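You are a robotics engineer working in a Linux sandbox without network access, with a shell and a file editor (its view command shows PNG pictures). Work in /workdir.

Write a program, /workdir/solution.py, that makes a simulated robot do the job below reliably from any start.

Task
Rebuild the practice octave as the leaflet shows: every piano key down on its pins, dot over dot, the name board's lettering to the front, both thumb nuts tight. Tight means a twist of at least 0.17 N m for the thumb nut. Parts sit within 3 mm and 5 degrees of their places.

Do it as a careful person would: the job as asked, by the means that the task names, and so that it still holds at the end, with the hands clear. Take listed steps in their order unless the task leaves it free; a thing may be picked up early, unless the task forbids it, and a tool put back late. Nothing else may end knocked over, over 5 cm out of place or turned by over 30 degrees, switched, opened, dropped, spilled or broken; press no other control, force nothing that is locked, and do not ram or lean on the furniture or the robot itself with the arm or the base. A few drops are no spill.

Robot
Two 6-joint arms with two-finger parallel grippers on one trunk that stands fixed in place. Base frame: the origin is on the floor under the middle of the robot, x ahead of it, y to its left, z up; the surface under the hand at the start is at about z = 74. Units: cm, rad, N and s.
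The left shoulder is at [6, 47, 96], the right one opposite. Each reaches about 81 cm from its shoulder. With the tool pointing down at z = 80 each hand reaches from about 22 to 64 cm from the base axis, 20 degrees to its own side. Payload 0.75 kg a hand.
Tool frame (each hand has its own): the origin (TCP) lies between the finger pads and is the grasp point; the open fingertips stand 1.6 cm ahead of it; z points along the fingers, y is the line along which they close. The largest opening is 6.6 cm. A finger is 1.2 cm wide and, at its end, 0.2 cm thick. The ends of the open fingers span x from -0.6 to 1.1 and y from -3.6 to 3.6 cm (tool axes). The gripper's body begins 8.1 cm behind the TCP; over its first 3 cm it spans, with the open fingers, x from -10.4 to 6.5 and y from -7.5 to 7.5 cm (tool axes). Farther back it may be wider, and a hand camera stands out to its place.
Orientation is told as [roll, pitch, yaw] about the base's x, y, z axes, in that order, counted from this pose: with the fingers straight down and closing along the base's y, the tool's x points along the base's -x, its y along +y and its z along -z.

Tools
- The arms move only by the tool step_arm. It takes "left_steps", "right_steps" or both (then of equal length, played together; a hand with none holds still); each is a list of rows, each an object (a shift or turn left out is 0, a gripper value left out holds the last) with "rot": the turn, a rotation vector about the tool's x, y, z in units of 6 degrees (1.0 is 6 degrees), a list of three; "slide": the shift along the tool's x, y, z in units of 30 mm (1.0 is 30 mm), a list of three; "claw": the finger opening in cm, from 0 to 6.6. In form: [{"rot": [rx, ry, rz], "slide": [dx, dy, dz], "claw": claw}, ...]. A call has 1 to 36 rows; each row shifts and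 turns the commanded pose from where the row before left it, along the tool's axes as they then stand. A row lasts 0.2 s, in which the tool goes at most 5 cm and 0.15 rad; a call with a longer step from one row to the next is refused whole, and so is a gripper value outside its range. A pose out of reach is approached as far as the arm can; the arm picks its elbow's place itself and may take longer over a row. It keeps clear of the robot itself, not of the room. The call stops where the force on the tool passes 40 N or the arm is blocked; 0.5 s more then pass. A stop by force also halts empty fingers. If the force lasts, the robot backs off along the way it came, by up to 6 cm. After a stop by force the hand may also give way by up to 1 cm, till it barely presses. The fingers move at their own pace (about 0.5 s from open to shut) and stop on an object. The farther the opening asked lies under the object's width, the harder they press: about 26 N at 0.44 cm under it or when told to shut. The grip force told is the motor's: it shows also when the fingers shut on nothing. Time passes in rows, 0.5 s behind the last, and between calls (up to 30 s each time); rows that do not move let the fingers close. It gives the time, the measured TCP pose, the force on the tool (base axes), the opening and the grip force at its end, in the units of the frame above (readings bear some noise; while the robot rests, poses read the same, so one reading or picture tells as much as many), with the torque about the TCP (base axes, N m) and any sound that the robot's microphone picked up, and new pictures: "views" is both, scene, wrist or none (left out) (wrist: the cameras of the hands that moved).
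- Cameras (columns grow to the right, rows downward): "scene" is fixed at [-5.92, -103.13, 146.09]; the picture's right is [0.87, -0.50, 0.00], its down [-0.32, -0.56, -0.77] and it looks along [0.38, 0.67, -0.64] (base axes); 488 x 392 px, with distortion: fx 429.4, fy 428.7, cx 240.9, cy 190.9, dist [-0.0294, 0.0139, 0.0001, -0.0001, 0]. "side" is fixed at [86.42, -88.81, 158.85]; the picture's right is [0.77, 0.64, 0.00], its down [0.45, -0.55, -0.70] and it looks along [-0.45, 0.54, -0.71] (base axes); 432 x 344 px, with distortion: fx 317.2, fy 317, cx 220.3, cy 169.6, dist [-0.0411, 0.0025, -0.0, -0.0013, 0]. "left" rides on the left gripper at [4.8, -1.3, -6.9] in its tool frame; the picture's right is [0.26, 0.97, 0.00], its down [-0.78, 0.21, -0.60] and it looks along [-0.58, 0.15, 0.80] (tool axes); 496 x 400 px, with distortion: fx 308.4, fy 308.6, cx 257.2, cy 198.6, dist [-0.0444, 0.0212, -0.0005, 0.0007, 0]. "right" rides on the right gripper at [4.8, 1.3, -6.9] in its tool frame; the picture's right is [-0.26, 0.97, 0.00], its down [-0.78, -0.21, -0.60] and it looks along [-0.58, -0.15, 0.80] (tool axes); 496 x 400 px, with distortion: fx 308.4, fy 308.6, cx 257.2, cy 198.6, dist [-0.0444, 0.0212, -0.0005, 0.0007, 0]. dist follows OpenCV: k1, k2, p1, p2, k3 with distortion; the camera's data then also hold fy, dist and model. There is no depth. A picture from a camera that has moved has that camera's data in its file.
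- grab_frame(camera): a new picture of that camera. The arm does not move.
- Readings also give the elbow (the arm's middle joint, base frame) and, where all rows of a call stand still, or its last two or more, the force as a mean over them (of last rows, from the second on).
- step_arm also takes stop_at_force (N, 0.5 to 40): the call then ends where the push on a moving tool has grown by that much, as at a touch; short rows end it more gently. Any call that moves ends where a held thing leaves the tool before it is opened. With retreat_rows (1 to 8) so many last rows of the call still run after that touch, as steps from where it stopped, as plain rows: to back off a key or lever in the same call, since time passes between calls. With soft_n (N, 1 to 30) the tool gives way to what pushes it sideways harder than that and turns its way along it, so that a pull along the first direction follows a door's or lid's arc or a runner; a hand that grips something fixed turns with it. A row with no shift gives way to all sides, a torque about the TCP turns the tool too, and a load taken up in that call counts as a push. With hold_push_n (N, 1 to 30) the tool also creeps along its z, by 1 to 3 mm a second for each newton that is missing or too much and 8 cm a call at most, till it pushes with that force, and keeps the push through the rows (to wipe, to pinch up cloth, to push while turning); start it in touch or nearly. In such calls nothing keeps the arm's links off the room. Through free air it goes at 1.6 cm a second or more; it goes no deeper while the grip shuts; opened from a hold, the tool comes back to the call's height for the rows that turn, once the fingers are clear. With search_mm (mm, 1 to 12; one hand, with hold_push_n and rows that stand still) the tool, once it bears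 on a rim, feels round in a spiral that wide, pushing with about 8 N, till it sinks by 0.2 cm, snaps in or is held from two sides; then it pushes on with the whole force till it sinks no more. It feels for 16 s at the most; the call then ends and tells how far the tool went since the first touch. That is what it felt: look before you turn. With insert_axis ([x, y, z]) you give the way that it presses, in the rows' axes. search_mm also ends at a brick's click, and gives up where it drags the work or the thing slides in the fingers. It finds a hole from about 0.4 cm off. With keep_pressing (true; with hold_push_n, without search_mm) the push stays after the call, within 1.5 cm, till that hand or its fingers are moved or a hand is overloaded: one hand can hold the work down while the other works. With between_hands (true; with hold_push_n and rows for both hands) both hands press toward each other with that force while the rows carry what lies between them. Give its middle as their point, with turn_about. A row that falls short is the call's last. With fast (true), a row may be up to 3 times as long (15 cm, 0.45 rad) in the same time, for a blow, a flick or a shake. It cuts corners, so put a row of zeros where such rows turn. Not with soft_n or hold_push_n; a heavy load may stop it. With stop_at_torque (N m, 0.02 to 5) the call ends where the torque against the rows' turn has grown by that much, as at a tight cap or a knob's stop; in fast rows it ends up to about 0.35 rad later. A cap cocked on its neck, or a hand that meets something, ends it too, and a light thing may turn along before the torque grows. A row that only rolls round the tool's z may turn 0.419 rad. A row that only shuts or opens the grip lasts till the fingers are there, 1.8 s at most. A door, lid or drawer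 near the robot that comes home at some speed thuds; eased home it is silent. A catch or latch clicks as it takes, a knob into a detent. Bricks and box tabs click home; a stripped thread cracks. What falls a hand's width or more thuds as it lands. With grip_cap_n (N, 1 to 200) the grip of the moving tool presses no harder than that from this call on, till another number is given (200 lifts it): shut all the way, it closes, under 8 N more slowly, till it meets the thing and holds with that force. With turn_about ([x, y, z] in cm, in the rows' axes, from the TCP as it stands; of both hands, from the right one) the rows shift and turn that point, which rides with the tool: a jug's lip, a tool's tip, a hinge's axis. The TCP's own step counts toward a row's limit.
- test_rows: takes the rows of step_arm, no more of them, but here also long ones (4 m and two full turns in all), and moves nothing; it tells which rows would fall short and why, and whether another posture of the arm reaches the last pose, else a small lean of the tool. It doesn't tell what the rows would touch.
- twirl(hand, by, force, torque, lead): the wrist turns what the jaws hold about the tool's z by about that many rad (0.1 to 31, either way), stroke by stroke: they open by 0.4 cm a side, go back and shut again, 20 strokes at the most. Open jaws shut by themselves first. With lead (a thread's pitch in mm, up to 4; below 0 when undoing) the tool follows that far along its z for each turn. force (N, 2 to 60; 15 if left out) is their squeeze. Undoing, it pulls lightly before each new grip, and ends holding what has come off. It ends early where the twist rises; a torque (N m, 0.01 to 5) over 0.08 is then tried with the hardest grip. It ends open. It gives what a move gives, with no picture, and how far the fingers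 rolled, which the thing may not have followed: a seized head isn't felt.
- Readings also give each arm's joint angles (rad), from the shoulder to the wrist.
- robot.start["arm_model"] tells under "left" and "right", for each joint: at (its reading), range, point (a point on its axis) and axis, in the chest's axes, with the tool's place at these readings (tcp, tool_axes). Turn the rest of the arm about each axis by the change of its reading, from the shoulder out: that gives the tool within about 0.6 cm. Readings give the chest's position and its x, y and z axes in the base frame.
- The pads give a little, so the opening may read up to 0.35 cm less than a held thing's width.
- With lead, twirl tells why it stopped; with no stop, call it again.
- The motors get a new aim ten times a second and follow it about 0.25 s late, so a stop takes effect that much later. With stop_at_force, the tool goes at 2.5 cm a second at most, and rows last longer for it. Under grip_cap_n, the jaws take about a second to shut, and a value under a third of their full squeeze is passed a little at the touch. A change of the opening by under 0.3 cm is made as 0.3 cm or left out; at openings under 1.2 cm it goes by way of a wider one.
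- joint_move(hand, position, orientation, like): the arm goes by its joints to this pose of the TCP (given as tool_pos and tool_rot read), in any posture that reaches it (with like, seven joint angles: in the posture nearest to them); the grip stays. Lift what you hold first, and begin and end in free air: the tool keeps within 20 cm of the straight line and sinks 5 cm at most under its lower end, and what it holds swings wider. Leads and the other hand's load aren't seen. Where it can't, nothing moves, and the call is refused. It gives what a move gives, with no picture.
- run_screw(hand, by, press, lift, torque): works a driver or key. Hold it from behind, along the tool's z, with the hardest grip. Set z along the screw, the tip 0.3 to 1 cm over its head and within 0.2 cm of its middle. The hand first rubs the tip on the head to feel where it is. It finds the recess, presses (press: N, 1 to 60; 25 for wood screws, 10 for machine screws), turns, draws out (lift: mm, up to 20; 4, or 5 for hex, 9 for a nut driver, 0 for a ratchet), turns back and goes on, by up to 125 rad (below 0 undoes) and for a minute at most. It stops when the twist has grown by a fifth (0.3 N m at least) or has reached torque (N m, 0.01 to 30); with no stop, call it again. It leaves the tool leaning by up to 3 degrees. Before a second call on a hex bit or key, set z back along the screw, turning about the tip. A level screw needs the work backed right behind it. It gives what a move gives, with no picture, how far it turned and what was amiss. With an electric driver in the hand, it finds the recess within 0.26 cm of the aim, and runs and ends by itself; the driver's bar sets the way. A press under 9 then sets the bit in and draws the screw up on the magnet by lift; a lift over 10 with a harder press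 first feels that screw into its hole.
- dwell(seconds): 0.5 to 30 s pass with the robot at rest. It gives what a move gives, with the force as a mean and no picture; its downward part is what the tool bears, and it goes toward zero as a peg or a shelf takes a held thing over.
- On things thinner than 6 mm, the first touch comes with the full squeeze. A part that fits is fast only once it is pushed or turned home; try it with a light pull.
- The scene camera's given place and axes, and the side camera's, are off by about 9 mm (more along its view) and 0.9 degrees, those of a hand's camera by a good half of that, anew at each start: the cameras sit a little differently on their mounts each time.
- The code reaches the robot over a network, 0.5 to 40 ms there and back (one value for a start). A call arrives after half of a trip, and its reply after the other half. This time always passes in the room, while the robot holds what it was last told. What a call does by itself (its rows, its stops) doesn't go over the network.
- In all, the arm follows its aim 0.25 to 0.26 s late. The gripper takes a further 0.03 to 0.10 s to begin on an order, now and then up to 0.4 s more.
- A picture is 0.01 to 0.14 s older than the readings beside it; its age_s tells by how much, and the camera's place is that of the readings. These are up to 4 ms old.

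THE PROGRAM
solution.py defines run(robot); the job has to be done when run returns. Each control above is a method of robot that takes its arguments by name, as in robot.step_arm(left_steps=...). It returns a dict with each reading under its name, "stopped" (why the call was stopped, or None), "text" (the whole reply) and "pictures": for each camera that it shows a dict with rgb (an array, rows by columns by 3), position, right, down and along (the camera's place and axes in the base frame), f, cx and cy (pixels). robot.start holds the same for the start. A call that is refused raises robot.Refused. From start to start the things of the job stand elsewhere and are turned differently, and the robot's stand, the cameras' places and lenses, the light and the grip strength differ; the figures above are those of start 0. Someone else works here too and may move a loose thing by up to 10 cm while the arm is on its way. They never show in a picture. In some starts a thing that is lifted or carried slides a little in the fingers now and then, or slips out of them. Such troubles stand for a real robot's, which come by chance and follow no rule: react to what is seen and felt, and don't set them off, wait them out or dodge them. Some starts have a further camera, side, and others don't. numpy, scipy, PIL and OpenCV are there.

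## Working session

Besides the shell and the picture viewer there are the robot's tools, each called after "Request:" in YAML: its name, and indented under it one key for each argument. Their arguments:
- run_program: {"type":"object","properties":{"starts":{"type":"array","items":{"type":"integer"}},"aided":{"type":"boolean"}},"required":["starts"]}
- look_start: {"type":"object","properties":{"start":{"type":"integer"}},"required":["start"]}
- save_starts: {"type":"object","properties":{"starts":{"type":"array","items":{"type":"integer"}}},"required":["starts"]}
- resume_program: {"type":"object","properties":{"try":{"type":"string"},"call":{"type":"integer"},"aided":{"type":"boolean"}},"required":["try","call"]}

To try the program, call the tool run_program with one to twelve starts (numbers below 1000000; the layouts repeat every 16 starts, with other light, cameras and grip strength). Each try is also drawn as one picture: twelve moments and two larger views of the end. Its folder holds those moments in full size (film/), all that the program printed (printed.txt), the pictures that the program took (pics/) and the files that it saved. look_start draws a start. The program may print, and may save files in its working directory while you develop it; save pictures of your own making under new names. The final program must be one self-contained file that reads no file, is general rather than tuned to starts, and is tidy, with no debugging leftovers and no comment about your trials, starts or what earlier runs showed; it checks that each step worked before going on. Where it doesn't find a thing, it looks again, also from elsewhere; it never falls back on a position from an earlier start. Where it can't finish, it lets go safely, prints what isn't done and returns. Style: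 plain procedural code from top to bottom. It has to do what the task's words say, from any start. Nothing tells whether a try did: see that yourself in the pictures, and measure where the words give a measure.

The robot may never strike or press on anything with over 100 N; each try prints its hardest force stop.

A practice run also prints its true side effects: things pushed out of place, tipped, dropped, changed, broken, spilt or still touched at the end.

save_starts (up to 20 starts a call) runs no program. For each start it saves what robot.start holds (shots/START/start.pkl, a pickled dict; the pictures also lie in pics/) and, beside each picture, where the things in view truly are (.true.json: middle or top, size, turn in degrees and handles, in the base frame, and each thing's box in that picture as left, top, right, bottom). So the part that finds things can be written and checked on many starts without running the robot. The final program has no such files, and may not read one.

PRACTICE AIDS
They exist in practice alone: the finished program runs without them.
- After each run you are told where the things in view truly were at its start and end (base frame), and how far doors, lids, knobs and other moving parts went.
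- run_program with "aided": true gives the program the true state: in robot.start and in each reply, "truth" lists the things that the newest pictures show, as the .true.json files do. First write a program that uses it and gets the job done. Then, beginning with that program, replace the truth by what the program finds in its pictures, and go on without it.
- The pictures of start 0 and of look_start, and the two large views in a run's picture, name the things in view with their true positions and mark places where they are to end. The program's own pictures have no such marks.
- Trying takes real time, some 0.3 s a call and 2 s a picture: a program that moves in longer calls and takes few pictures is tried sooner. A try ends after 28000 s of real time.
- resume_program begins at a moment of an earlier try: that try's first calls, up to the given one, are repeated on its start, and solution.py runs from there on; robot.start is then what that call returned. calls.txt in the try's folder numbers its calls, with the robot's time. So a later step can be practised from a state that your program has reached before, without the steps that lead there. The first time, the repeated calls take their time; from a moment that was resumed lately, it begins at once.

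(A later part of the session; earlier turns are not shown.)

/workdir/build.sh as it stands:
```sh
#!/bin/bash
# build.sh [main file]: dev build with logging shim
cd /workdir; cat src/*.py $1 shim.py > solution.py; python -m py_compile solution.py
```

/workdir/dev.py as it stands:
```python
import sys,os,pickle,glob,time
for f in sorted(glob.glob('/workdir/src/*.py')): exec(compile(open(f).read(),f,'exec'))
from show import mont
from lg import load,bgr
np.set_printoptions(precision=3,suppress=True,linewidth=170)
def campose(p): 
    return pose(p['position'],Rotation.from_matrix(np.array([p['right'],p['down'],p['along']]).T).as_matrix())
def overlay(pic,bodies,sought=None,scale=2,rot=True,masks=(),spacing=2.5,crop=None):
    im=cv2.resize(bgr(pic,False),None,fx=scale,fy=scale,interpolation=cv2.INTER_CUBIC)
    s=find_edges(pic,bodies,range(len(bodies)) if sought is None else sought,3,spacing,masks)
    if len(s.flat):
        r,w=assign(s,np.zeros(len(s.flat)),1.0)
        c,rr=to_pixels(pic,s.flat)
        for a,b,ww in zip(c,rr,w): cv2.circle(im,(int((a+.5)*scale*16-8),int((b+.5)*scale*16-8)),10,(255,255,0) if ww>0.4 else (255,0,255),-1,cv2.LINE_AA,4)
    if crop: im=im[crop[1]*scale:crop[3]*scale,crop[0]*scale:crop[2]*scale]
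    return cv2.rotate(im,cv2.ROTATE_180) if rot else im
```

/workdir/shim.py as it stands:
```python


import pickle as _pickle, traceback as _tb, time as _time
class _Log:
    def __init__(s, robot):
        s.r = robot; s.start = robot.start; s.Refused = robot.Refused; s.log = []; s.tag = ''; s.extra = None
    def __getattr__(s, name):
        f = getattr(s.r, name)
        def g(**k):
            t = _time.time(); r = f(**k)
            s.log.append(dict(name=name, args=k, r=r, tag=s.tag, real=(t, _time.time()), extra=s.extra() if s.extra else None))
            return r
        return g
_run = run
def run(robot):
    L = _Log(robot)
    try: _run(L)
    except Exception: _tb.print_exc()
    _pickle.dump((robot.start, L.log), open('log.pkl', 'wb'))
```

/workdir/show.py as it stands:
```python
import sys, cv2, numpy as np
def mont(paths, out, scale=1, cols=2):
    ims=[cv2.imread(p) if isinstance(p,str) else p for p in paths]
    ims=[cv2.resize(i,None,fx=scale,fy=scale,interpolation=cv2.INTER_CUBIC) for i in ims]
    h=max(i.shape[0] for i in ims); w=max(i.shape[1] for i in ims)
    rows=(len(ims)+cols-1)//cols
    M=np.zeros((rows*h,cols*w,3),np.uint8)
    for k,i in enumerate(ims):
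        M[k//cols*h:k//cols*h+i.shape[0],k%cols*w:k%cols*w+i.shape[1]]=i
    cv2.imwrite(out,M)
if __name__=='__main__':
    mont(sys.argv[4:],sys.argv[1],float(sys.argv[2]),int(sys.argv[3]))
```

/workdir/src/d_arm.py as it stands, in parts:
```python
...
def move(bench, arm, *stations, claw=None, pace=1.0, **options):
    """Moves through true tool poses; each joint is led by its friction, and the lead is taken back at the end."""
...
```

Request:
run_program:
  starts: [8,9,10,11,12,13,14,15]
  aided: true

```text
start 8: the program ran to its end; ended at 86 s after 37 calls; force stops 0; side effects: none; picture: runs/008_start8/film.png
truly, at the start (base frame, cm): red dot piano key middle [40.0, -36.8, 74.9], turned -91.0 degrees; orange dot piano key middle [39.3, 16.1, 74.9], turned -88.0 degrees; yellow dot piano key middle [39.1, -47.5, 74.9], turned -91.0 degrees; green dot piano key middle [34.9, 3.0, 74.9], turned -92.0 degrees; teal dot piano key middle [35.7, 27.3, 74.9], turned -89.0 degrees; blue dot piano key middle [34.7, -61.6, 74.9], turned -105.0 degrees; purple dot piano key middle [38.0, 11.8, 74.9], turned -90.0 degrees; pink dot piano key middle [42.2, -42.0, 74.9], turned -87.0 degrees; black piano key middle [36.9, 21.8, 75.5], turned -88.0 degrees; black piano key middle [38.9, 7.4, 75.5], turned -87.0 degrees; black piano key middle [37.2, -32.1, 75.5], turned -94.0 degrees; black piano key middle [36.1, -52.3, 75.5], turned -85.0 degrees; black piano key middle [41.0, 34.5, 75.5], turned -77.0 degrees; cheek block middle [63.1, -5.9, 76.2], turned -109.0 degrees; cheek block middle [63.6, -28.3, 76.2], turned 30.0 degrees; front strip middle [54.7, 15.3, 75.1], turned -91.0 degrees
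truly, at the end (base frame, cm): red dot piano key middle [40.0, -36.8, 74.9], turned -91.0 degrees; orange dot piano key middle [39.3, 16.1, 74.9], turned -88.0 degrees; yellow dot piano key middle [39.1, -47.5, 74.9], turned -91.0 degrees; green dot piano key middle [34.9, 3.0, 74.9], turned -92.0 degrees; teal dot piano key middle [35.7, 27.3, 74.9], turned -89.0 degrees; blue dot piano key middle [34.7, -61.6, 74.9], turned -105.0 degrees; purple dot piano key middle [38.0, 11.8, 74.9], turned -90.0 degrees; pink dot piano key middle [42.2, -42.0, 74.9], turned -87.0 degrees; black piano key middle [36.9, 21.8, 75.5], turned -88.0 degrees; black piano key middle [38.9, 7.4, 75.5], turned -87.0 degrees; black piano key middle [37.2, -32.1, 75.5], turned -94.0 degrees; black piano key middle [36.1, -52.3, 75.5], turned -85.0 degrees; black piano key middle [41.0, 34.5, 75.5], turned -77.0 degrees; cheek block middle [63.1, -5.9, 76.2], turned -109.0 degrees; cheek block middle [63.6, -28.3, 76.2], turned 30.0 degrees; front strip middle [54.7, 15.3, 75.1], turned -91.0 degrees
[32.04, 44.91, 99.42] [0.002, 0.024, -0.002] 1.4
[32.17, -44.83, 99.39] [0.0, 0.024, 0.002] 3.5
85.8

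start 9: the program ran to its end; ended at 85 s after 37 calls; force stops 0; side effects: none; picture: runs/008_start9/film.png
truly, at the start (base frame, cm): red dot piano key middle [34.1, -35.3, 74.9], turned -90.0 degrees; orange dot piano key middle [35.2, 16.5, 74.9], turned -90.0 degrees; yellow dot piano key middle [38.0, -47.0, 74.9], turned -90.0 degrees; green dot piano key middle [41.9, 0.2, 74.9], turned -88.0 degrees; teal dot piano key middle [39.5, 27.8, 74.9], turned -94.0 degrees; blue dot piano key middle [35.1, -56.1, 74.9], turned -88.0 degrees; purple dot piano key middle [36.2, 10.4, 74.9], turned -90.0 degrees; pink dot piano key middle [39.7, -42.4, 74.9], turned -89.0 degrees; black piano key middle [39.4, 21.9, 75.5], turned -82.0 degrees; black piano key middle [36.5, 6.5, 75.5], turned -91.0 degrees; black piano key middle [37.9, -31.2, 75.5], turned -86.0 degrees; black piano key middle [41.8, -51.8, 75.5], turned -91.0 degrees; black piano key middle [35.4, 32.7, 75.5], turned -86.0 degrees; cheek block middle [64.0, -4.7, 76.2], turned 157.0 degrees; cheek block middle [61.7, -25.0, 76.2], turned -66.0 degrees; front strip middle [56.5, 19.2, 75.1], turned -90.0 degrees
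truly, at the end (base frame, cm): red dot piano key middle [34.1, -35.3, 74.9], turned -90.0 degrees; orange dot piano key middle [35.2, 16.5, 74.9], turned -90.0 degrees; yellow dot piano key middle [38.0, -47.0, 74.9], turned -90.0 degrees; green dot piano key middle [41.9, 0.2, 74.9], turned -88.0 degrees; teal dot piano key middle [39.5, 27.8, 74.9], turned -94.0 degrees; blue dot piano key middle [35.1, -56.1, 74.9], turned -88.0 degrees; purple dot piano key middle [36.2, 10.4, 74.9], turned -90.0 degrees; pink dot piano key middle [39.7, -42.4, 74.9], turned -89.0 degrees; black piano key middle [39.4, 21.9, 75.5], turned -82.0 degrees; black piano key middle [36.5, 6.5, 75.5], turned -91.0 degrees; black piano key middle [37.9, -31.2, 75.5], turned -86.0 degrees; black piano key middle [41.8, -51.8, 75.5], turned -91.0 degrees; black piano key middle [35.4, 32.7, 75.5], turned -86.0 degrees; cheek block middle [64.0, -4.7, 76.2], turned 157.0 degrees; cheek block middle [61.7, -25.0, 76.2], turned -66.0 degrees; front strip middle [56.5, 19.2, 75.1], turned -90.0 degrees
[32.06, 44.91, 99.35] [0.002, 0.028, -0.002] 1.4
[32.12, -44.85, 99.42] [-0.002, 0.023, 0.0] 3.3
84.8

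start 10: the program ran to its end; ended at 85 s after 37 calls; force stops 0; side effects: none; picture: runs/008_start10/film.png
truly, at the start (base frame, cm): red dot piano key middle [34.1, -35.5, 74.9], turned -92.0 degrees; orange dot piano key middle [38.3, 17.6, 74.9], turned -88.0 degrees; yellow dot piano key middle [36.5, -45.8, 74.9], turned -90.0 degrees; green dot piano key middle [35.8, 0.8, 74.9], turned -89.0 degrees; teal dot piano key middle [38.5, 27.2, 74.9], turned -91.0 degrees; blue dot piano key middle [34.1, -61.0, 74.9], turned -91.0 degrees; purple dot piano key middle [34.6, 12.1, 74.9], turned -89.0 degrees; pink dot piano key middle [36.1, -41.5, 74.9], turned -89.0 degrees; black piano key middle [41.0, 22.1, 75.5], turned -92.0 degrees; black piano key middle [34.9, 6.7, 75.5], turned -81.0 degrees; black piano key middle [31.8, -31.1, 75.5], turned -90.0 degrees; black piano key middle [32.8, -53.9, 75.5], turned -79.0 degrees; black piano key middle [47.2, 35.7, 75.5], turned -104.0 degrees; cheek block middle [69.1, 8.8, 76.2], turned 56.0 degrees; cheek block middle [60.5, -7.5, 76.2], turned 39.0 degrees; front strip middle [55.0, 17.5, 75.1], turned -95.0 degrees
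truly, at the end (base frame, cm): red dot piano key middle [34.1, -35.5, 74.9], turned -92.0 degrees; orange dot piano key middle [38.3, 17.6, 74.9], turned -88.0 degrees; yellow dot piano key middle [36.5, -45.8, 74.9], turned -90.0 degrees; green dot piano key middle [35.8, 0.8, 74.9], turned -89.0 degrees; teal dot piano key middle [38.5, 27.2, 74.9], turned -91.0 degrees; blue dot piano key middle [34.1, -61.0, 74.9], turned -91.0 degrees; purple dot piano key middle [34.6, 12.1, 74.9], turned -89.0 degrees; pink dot piano key middle [36.1, -41.5, 74.9], turned -89.0 degrees; black piano key middle [41.0, 22.1, 75.5], turned -92.0 degrees; black piano key middle [34.9, 6.7, 75.5], turned -81.0 degrees; black piano key middle [31.8, -31.1, 75.5], turned -90.0 degrees; black piano key middle [32.8, -53.9, 75.5], turned -79.0 degrees; black piano key middle [47.2, 35.7, 75.5], turned -104.0 degrees; cheek block middle [69.1, 8.8, 76.2], turned 56.0 degrees; cheek block middle [60.5, -7.5, 76.2], turned 39.0 degrees; front strip middle [55.0, 17.5, 75.1], turned -95.0 degrees
[32.12, 44.9, 99.49] [0.003, 0.026, 0.002] 1.5
[32.09, -44.85, 99.4] [0.0, 0.031, 0.0] 3.4
84.8

start 11: the program ran to its end; ended at 85 s after 37 calls; force stops 0; side effects: none; picture: runs/008_start11/film.png
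truly, at the start (base frame, cm): red dot piano key middle [39.0, -41.7, 74.9], turned -89.0 degrees; orange dot piano key middle [37.8, 13.5, 74.9], turned -92.0 degrees; yellow dot piano key middle [36.2, -52.4, 74.9], turned -94.0 degrees; green dot piano key middle [38.5, -3.2, 74.9], turned -96.0 degrees; teal dot piano key middle [42.7, 21.4, 74.9], turned 87.0 degrees; blue dot piano key middle [36.3, -64.4, 74.9], turned -96.0 degrees; purple dot piano key middle [35.3, 6.7, 74.9], turned -90.0 degrees; pink dot piano key middle [39.3, -46.1, 74.9], turned -91.0 degrees; black piano key middle [39.4, 17.2, 75.5], turned -90.0 degrees; black piano key middle [37.4, 3.1, 75.5], turned -90.0 degrees; black piano key middle [49.2, -36.2, 75.5], turned -92.0 degrees; black piano key middle [33.4, -58.3, 75.5], turned -97.0 degrees; black piano key middle [38.0, 27.8, 75.5], turned -90.0 degrees; cheek block middle [58.3, -8.3, 76.2], turned -171.0 degrees; cheek block middle [62.4, -30.8, 76.2], turned -100.0 degrees; front strip middle [42.3, 33.9, 75.1], turned -174.0 degrees
truly, at the end (base frame, cm): red dot piano key middle [39.0, -41.7, 74.9], turned -89.0 degrees; orange dot piano key middle [37.8, 13.5, 74.9], turned -92.0 degrees; yellow dot piano key middle [36.2, -52.4, 74.9], turned -94.0 degrees; green dot piano key middle [38.5, -3.2, 74.9], turned -96.0 degrees; teal dot piano key middle [42.7, 21.4, 74.9], turned 87.0 degrees; blue dot piano key middle [36.3, -64.4, 74.9], turned -96.0 degrees; purple dot piano key middle [35.3, 6.7, 74.9], turned -90.0 degrees; pink dot piano key middle [39.3, -46.1, 74.9], turned -91.0 degrees; black piano key middle [39.4, 17.2, 75.5], turned -90.0 degrees; black piano key middle [37.4, 3.1, 75.5], turned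 -90.0 degrees; black piano key middle [49.2, -36.2, 75.5], turned -92.0 degrees; black piano key middle [33.4, -58.3, 75.5], turned -97.0 degrees; black piano key middle [38.0, 27.8, 75.5], turned -90.0 degrees; cheek block middle [62.4, -30.8, 76.2], turned -100.0 degrees; front strip middle [42.3, 33.9, 75.1], turned -174.0 degrees; name board middle [59.1, 17.2, 75.7], turned -85.0 degrees
[32.02, 44.86, 99.41] [0.002, 0.024, -0.002] 1.5
[32.13, -44.88, 99.43] [-0.004, 0.021, 0.002] 3.4
85.3

start 12: the program ran to its end; ended at 86 s after 37 calls; force stops 0; side effects: none; picture: runs/008_start12/film.png
truly, at the start (base frame, cm): red dot piano key middle [34.2, -26.9, 74.9], turned -90.0 degrees; orange dot piano key middle [31.0, 27.0, 74.9], turned -95.0 degrees; yellow dot piano key middle [32.6, -37.9, 74.9], turned -86.0 degrees; green dot piano key middle [33.9, 11.5, 74.9], turned -94.0 degrees; teal dot piano key middle [31.0, 38.5, 74.9], turned -87.0 degrees; blue dot piano key middle [32.8, -48.1, 74.9], turned -87.0 degrees; purple dot piano key middle [34.2, 22.0, 74.9], turned -90.0 degrees; pink dot piano key middle [34.3, -32.0, 74.9], turned -89.0 degrees; black piano key middle [38.1, 33.3, 75.5], turned -88.0 degrees; black piano key middle [33.6, 17.0, 75.5], turned -84.0 degrees; black piano key middle [42.9, -20.2, 75.5], turned -89.0 degrees; black piano key middle [34.4, -42.8, 75.5], turned -94.0 degrees; black piano key middle [39.0, 48.3, 75.5], turned 102.0 degrees; cheek block middle [55.3, -1.1, 76.2], turned 4.0 degrees; cheek block middle [73.5, -37.4, 76.2], turned 72.0 degrees; front strip middle [50.7, 13.6, 75.1], turned 91.0 degrees
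truly, at the end (base frame, cm): red dot piano key middle [34.2, -26.9, 74.9], turned -90.0 degrees; orange dot piano key middle [31.0, 27.0, 74.9], turned -95.0 degrees; yellow dot piano key middle [32.6, -37.9, 74.9], turned -86.0 degrees; green dot piano key middle [33.9, 11.5, 74.9], turned -94.0 degrees; teal dot piano key middle [31.0, 38.5, 74.9], turned -87.0 degrees; blue dot piano key middle [32.8, -48.1, 74.9], turned -87.0 degrees; purple dot piano key middle [34.2, 22.0, 74.9], turned -90.0 degrees; pink dot piano key middle [34.3, -32.0, 74.9], turned -89.0 degrees; black piano key middle [38.1, 33.3, 75.5], turned -88.0 degrees; black piano key middle [33.6, 17.0, 75.5], turned -84.0 degrees; black piano key middle [42.9, -20.2, 75.5], turned -89.0 degrees; black piano key middle [34.4, -42.8, 75.5], turned -94.0 degrees; black piano key middle [39.0, 48.3, 75.5], turned 102.0 degrees; cheek block middle [55.3, -1.1, 76.2], turned 4.0 degrees; cheek block middle [73.5, -37.4, 76.2], turned 72.0 degrees; front strip middle [50.7, 13.6, 75.1], turned 91.0 degrees
[31.99, 44.85, 100.17] [0.002, 0.0, -0.002] 1.1
[32.07, -44.97, 99.42] [-0.004, 0.024, 0.003] 3.4
85.9

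start 13: the program ran to its end; ended at 86 s after 37 calls; force stops 0; side effects: none; picture: runs/008_start13/film.png
truly, at the start (base frame, cm): red dot piano key middle [39.8, -26.6, 74.9], turned -92.0 degrees; orange dot piano key middle [40.3, 27.4, 74.9], turned -89.0 degrees; yellow dot piano key middle [42.7, -37.4, 74.9], turned -89.0 degrees; green dot piano key middle [40.4, 11.3, 74.9], turned -89.0 degrees; teal dot piano key middle [39.8, 37.4, 74.9], turned -86.0 degrees; blue dot piano key middle [48.1, -50.0, 74.9], turned -92.0 degrees; purple dot piano key middle [43.8, 21.6, 74.9], turned -87.0 degrees; pink dot piano key middle [41.3, -32.1, 74.9], turned -95.0 degrees; black piano key middle [45.1, 31.6, 75.5], turned -91.0 degrees; black piano key middle [46.6, 16.9, 75.5], turned -90.0 degrees; black piano key middle [51.3, -20.7, 75.5], turned -94.0 degrees; black piano key middle [41.9, -43.4, 75.5], turned 82.0 degrees; black piano key middle [44.5, 44.1, 75.5], turned -103.0 degrees; cheek block middle [71.0, 15.1, 76.2], turned -166.0 degrees; cheek block middle [68.3, -6.9, 76.2], turned -65.0 degrees; front strip middle [60.7, 22.4, 75.1], turned -89.0 degrees
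truly, at the end (base frame, cm): red dot piano key middle [39.8, -26.6, 74.9], turned -92.0 degrees; orange dot piano key middle [40.3, 27.4, 74.9], turned -89.0 degrees; yellow dot piano key middle [42.7, -37.4, 74.9], turned -89.0 degrees; green dot piano key middle [40.4, 11.3, 74.9], turned -89.0 degrees; teal dot piano key middle [39.8, 37.4, 74.9], turned -86.0 degrees; blue dot piano key middle [48.1, -50.0, 74.9], turned -92.0 degrees; purple dot piano key middle [43.8, 21.6, 74.9], turned -87.0 degrees; pink dot piano key middle [41.3, -32.1, 74.9], turned -95.0 degrees; black piano key middle [45.1, 31.6, 75.5], turned -91.0 degrees; black piano key middle [46.6, 16.9, 75.5], turned -90.0 degrees; black piano key middle [51.3, -20.7, 75.5], turned -94.0 degrees; black piano key middle [41.9, -43.4, 75.5], turned 82.0 degrees; black piano key middle [44.5, 44.1, 75.5], turned -103.0 degrees; cheek block middle [71.0, 15.1, 76.2], turned -166.0 degrees; cheek block middle [68.3, -6.9, 76.2], turned -65.0 degrees; front strip middle [60.7, 22.4, 75.1], turned -89.0 degrees
[32.16, 44.91, 99.42] [0.005, 0.025, -0.003] 1.1
[32.07, -44.86, 99.43] [-0.002, 0.022, 0.0] 3.2
86.0

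start 14: the program ran to its end; ended at 85 s after 37 calls; force stops 0; side effects: none; picture: runs/008_start14/film.png
truly, at the start (base frame, cm): red dot piano key middle [38.5, -35.9, 74.9], turned -91.0 degrees; orange dot piano key middle [42.2, 17.5, 74.9], turned -90.0 degrees; yellow dot piano key middle [39.1, -47.6, 74.9], turned -86.0 degrees; green dot piano key middle [34.3, 1.1, 74.9], turned -88.0 degrees; teal dot piano key middle [40.2, 27.3, 74.9], turned -97.0 degrees; blue dot piano key middle [39.7, -59.6, 74.9], turned -74.0 degrees; purple dot piano key middle [42.0, 12.0, 74.9], turned 91.0 degrees; pink dot piano key middle [39.9, -41.7, 74.9], turned -85.0 degrees; black piano key middle [39.8, 21.7, 75.5], turned -92.0 degrees; black piano key middle [38.3, 7.5, 75.5], turned -93.0 degrees; black piano key middle [34.3, -29.3, 75.5], turned -90.0 degrees; black piano key middle [38.7, -52.2, 75.5], turned -88.0 degrees; black piano key middle [46.1, 37.3, 75.5], turned 99.0 degrees; cheek block middle [62.4, -4.8, 76.2], turned 98.0 degrees; cheek block middle [78.6, -42.4, 76.2], turned 169.0 degrees; front strip middle [68.6, 12.4, 75.1], turned -89.0 degrees
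truly, at the end (base frame, cm): red dot piano key middle [38.5, -35.9, 74.9], turned -91.0 degrees; orange dot piano key middle [42.2, 17.5, 74.9], turned -90.0 degrees; yellow dot piano key middle [39.1, -47.6, 74.9], turned -86.0 degrees; green dot piano key middle [34.3, 1.1, 74.9], turned -88.0 degrees; teal dot piano key middle [40.2, 27.3, 74.9], turned -97.0 degrees; blue dot piano key middle [39.7, -59.6, 74.9], turned -74.0 degrees; purple dot piano key middle [42.0, 12.0, 74.9], turned 91.0 degrees; pink dot piano key middle [39.9, -41.7, 74.9], turned -85.0 degrees; black piano key middle [39.8, 21.7, 75.5], turned -92.0 degrees; black piano key middle [38.3, 7.5, 75.5], turned -93.0 degrees; black piano key middle [34.3, -29.3, 75.5], turned -90.0 degrees; black piano key middle [38.7, -52.2, 75.5], turned -88.0 degrees; black piano key middle [46.1, 37.3, 75.5], turned 99.0 degrees; cheek block middle [62.4, -4.8, 76.2], turned 98.0 degrees; cheek block middle [78.6, -42.4, 76.2], turned 169.0 degrees; front strip middle [68.6, 12.4, 75.1], turned -89.0 degrees
[32.07, 44.88, 99.37] [0.002, 0.026, 0.0] 1.5
[32.06, -44.86, 99.48] [-0.002, 0.028, 0.004] 3.6
84.8

start 15: the program ran to its end; ended at 86 s after 37 calls; force stops 0; side effects: none; picture: runs/008_start15/film.png
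truly, at the start (base frame, cm): red dot piano key middle [33.8, -37.2, 74.9], turned -90.0 degrees; orange dot piano key middle [34.0, 15.8, 74.9], turned -89.0 degrees; yellow dot piano key middle [32.9, -46.2, 74.9], turned -94.0 degrees; green dot piano key middle [29.8, 2.5, 74.9], turned -94.0 degrees; teal dot piano key middle [33.0, 27.5, 74.9], turned -90.0 degrees; blue dot piano key middle [31.6, -58.4, 74.9], turned -90.0 degrees; purple dot piano key middle [31.7, 10.1, 74.9], turned -90.0 degrees; pink dot piano key middle [32.4, -41.3, 74.9], turned -89.0 degrees; black piano key middle [35.5, 22.2, 75.5], turned 89.0 degrees; black piano key middle [34.4, 6.8, 75.5], turned -90.0 degrees; black piano key middle [42.1, -30.6, 75.5], turned -92.0 degrees; black piano key middle [29.7, -52.5, 75.5], turned -88.0 degrees; black piano key middle [31.0, 36.0, 75.5], turned -62.0 degrees; cheek block middle [58.2, -24.7, 76.2], turned -5.0 degrees; cheek block middle [63.4, -37.4, 76.2], turned 177.0 degrees; front strip middle [56.6, 11.0, 75.1], turned -82.0 degrees
truly, at the end (base frame, cm): red dot piano key middle [33.8, -37.2, 74.9], turned -90.0 degrees; orange dot piano key middle [34.0, 15.8, 74.9], turned -89.0 degrees; yellow dot piano key middle [32.9, -46.2, 74.9], turned -94.0 degrees; green dot piano key middle [29.8, 2.5, 74.9], turned -94.0 degrees; teal dot piano key middle [33.0, 27.5, 74.9], turned -90.0 degrees; blue dot piano key middle [31.6, -58.4, 74.9], turned -90.0 degrees; purple dot piano key middle [31.7, 10.1, 74.9], turned -90.0 degrees; pink dot piano key middle [32.4, -41.3, 74.9], turned -89.0 degrees; black piano key middle [35.5, 22.2, 75.5], turned 89.0 degrees; black piano key middle [34.4, 6.8, 75.5], turned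 -90.0 degrees; black piano key middle [42.1, -30.6, 75.5], turned -92.0 degrees; black piano key middle [29.7, -52.5, 75.5], turned -88.0 degrees; black piano key middle [31.0, 36.0, 75.5], turned -62.0 degrees; cheek block middle [58.2, -24.7, 76.2], turned -5.0 degrees; cheek block middle [63.4, -37.4, 76.2], turned 177.0 degrees; front strip middle [56.6, 11.0, 75.1], turned -82.0 degrees
[32.15, 44.85, 99.37] [0.003, 0.026, -0.002] 1.4
[32.11, -44.84, 99.44] [-0.005, 0.026, -0.003] 3.5
86.4
```

```bash
cd /workdir
cat > lg.py <<'EOF'
import pickle, glob, cv2, numpy as np
def load(n,s=None):
    d=glob.glob(f'/workdir/runs/{int(n):03d}_*'+('' if s is None else f'start{s}'))[0]
    return pickle.load(open(d+'/log.pkl','rb'))
def survey_log(s): return load(7 if s<8 else 8,s)
def bgr(p,rot=True):
    i=p['rgb'][...,::-1].copy()
    return cv2.rotate(i,cv2.ROTATE_180) if rot else i
EOF
python - <<'EOF'
from dev import *
from lg import survey_log
s,L=survey_log(1)
mont([bgr(p) for e in L if e['tag']=='view' for p in e['r']['pictures'].values()],'tmp/a.png',0.62,6)
EOF
```

```text
(no output)
```

View /workdir/tmp/a.png

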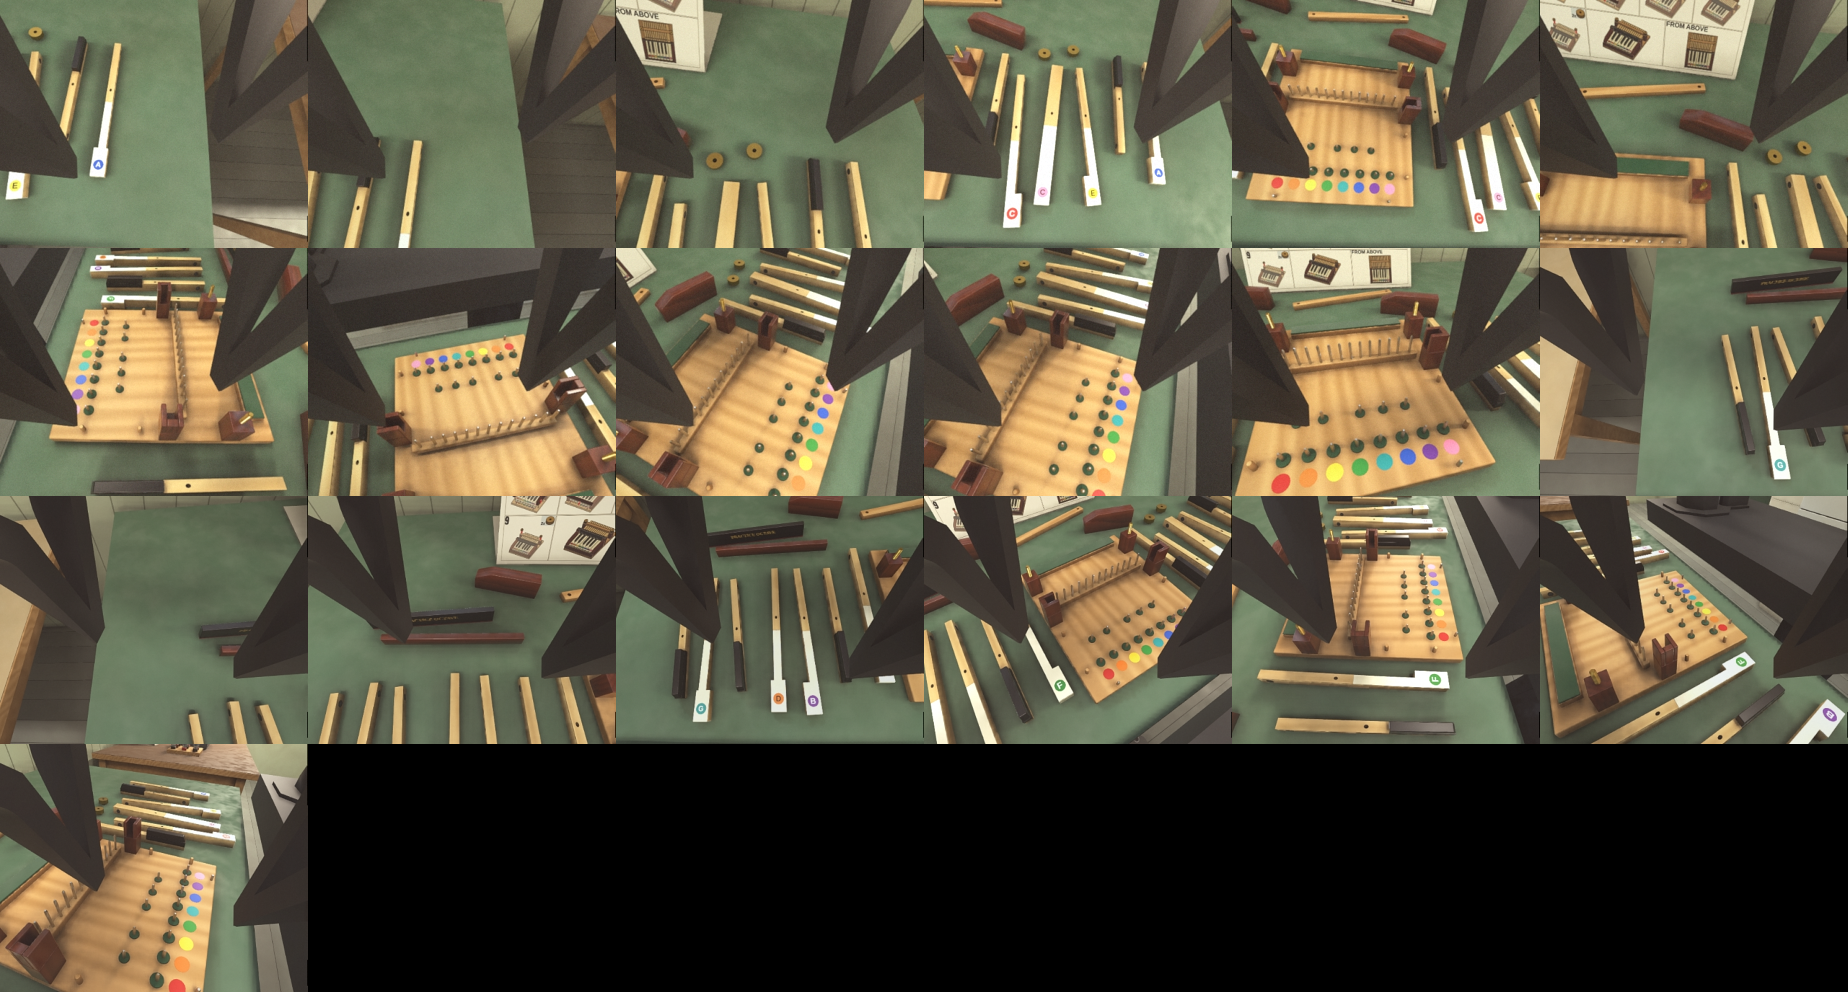

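```bash
cd /workdir; ls; wc -l src/*.py *.py; cat build.sh shim.py main.py dev.py lg.py
```

```text
__pycache__
build.sh
bundle.py
dev.py
ex_cal.py
ex_lib.py
fit_finger.py
fit_frame.py
fit_frame2.py
fit_frame3.py
fit_kin.py
fit_kin2.py
fit_parts.py
fit_parts2.py
lg.py
main.py
models_dev.py
ortho.py
pics
runs
shim.py
shots
show.py
solution.py
src
start0
sysid.py
sysid2.py
tmp
  112 src/a_geo.py
   18 src/b_fing.py
  134 src/c_vis.py
  122 src/d_arm.py
   47 bundle.py
   16 dev.py
   28 ex_cal.py
   70 ex_lib.py
   54 fit_finger.py
   12 fit_frame.py
   14 fit_frame2.py
   18 fit_frame3.py
   11 fit_kin.py
   13 fit_kin2.py
   56 fit_parts.py
   46 fit_parts2.py
    8 lg.py
   22 main.py
   26 models_dev.py
   28 ortho.py
   19 shim.py
   12 show.py
  427 solution.py
   53 sysid.py
   11 sysid2.py
 1377 total
#!/bin/bash
# build.sh [main file]: dev build with logging shim
cd /workdir; cat src/*.py $1 shim.py > solution.py; python -m py_compile solution.py


import pickle as _pickle, traceback as _tb, time as _time
class _Log:
    def __init__(s, robot):
        s.r = robot; s.start = robot.start; s.Refused = robot.Refused; s.log = []; s.tag = ''; s.extra = None
    def __getattr__(s, name):
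        f = getattr(s.r, name)
        def g(**k):
            t = _time.time(); r = f(**k)
            s.log.append(dict(name=name, args=k, r=r, tag=s.tag, real=(t, _time.time()), extra=s.extra() if s.extra else None))
            return r
        return g
_run = run
def run(robot):
    L = _Log(robot)
    try: _run(L)
    except Exception: _tb.print_exc()
    _pickle.dump((robot.start, L.log), open('log.pkl', 'wb'))


def run(robot):
    bench = Record(robot=robot, arms=[make_arm(robot.start, s) for s in ("right", "left")])
    read_arms(bench, robot.start)
    right, left = bench.arms
    for a in bench.arms: a.aim = hand_pose(a.read[:3, 3])
    robot.extra = lambda: {a.side: a.aim.copy() for a in bench.arms}
    robot.tag = 'jm'
    for a in (left, right):
        r = robot.joint_move(hand=a.side, position=[32, a.sign * 45, 100], orientation=[0, 0, 0]); read_arms(bench, r); a.aim = hand_pose([32, a.sign * 45, 100])
        print(r[a.side + '_tool_pos'], r[a.side + '_tool_rot'], r['time_s'])
    rng = np.random.default_rng(1)
    for a, views in ((right, [((30, -66, 100), .26, .25), ((48, -66, 99), .26, .15), ((50, -44, 99), .26, .15), ((28, -42, 100), .26, .25), ((27, -18, 100), .26, .25), ((46, -22, 98), .26, .1), ((37, -28, 94), 1.8, 0), ((44, -18, 96), 3.2, 0), ((33, -10, 96), -1.0, 0.2), ((26, -15, 90), 0, -0.1)]),
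                     (left, [((29, 38, 100), -.26, .25), ((50, 38, 99), -.26, .15), ((46, 14, 98), -.26, .1), ((28, 15, 100), -.26, .25), ((26, -2, 97), -.8, .1), ((36, 4, 96), -1.8, 0), ((42, 4, 94), -2.4, -.2), ((30, -6, 92), -1.5, -.25)])):
        for p, yaw, pitch in views:
            robot.tag = 'view'; move(bench, a, hand_pose(p, yaw, pitch), views='wrist')
        robot.tag = 'small'
        T = hand_pose((38, a.sign * 15, 90)); move(bench, a, T)
        for i in range(6): move(bench, a, nudged(T, rng.normal(size=6) * [.2, .2, .2, .004, .004, .004]))
        robot.tag = 'park'; move(bench, a, hand_pose((32, a.sign * 45, 100)))
    print(bench.reply['time_s'])
import sys,os,pickle,glob,time
for f in sorted(glob.glob('/workdir/src/*.py')): exec(compile(open(f).read(),f,'exec'))
from show import mont
from lg import load,bgr
np.set_printoptions(precision=3,suppress=True,linewidth=170)
def campose(p): 
    return pose(p['position'],Rotation.from_matrix(np.array([p['right'],p['down'],p['along']]).T).as_matrix())
def overlay(pic,bodies,sought=None,scale=2,rot=True,masks=(),spacing=2.5,crop=None):
    im=cv2.resize(bgr(pic,False),None,fx=scale,fy=scale,interpolation=cv2.INTER_CUBIC)
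    s=find_edges(pic,bodies,range(len(bodies)) if sought is None else sought,3,spacing,masks)
    if len(s.flat):
        r,w=assign(s,np.zeros(len(s.flat)),1.0)
        c,rr=to_pixels(pic,s.flat)
        for a,b,ww in zip(c,rr,w): cv2.circle(im,(int((a+.5)*scale*16-8),int((b+.5)*scale*16-8)),10,(255,255,0) if ww>0.4 else (255,0,255),-1,cv2.LINE_AA,4)
    if crop: im=im[crop[1]*scale:crop[3]*scale,crop[0]*scale:crop[2]*scale]
    return cv2.rotate(im,cv2.ROTATE_180) if rot else im
import pickle, glob, cv2, numpy as np
def load(n,s=None):
    d=glob.glob(f'/workdir/runs/{int(n):03d}_*'+('' if s is None else f'start{s}'))[0]
    return pickle.load(open(d+'/log.pkl','rb'))
def survey_log(s): return load(7 if s<8 else 8,s)
def bgr(p,rot=True):
    i=p['rgb'][...,::-1].copy()
    return cv2.rotate(i,cv2.ROTATE_180) if rot else i
```

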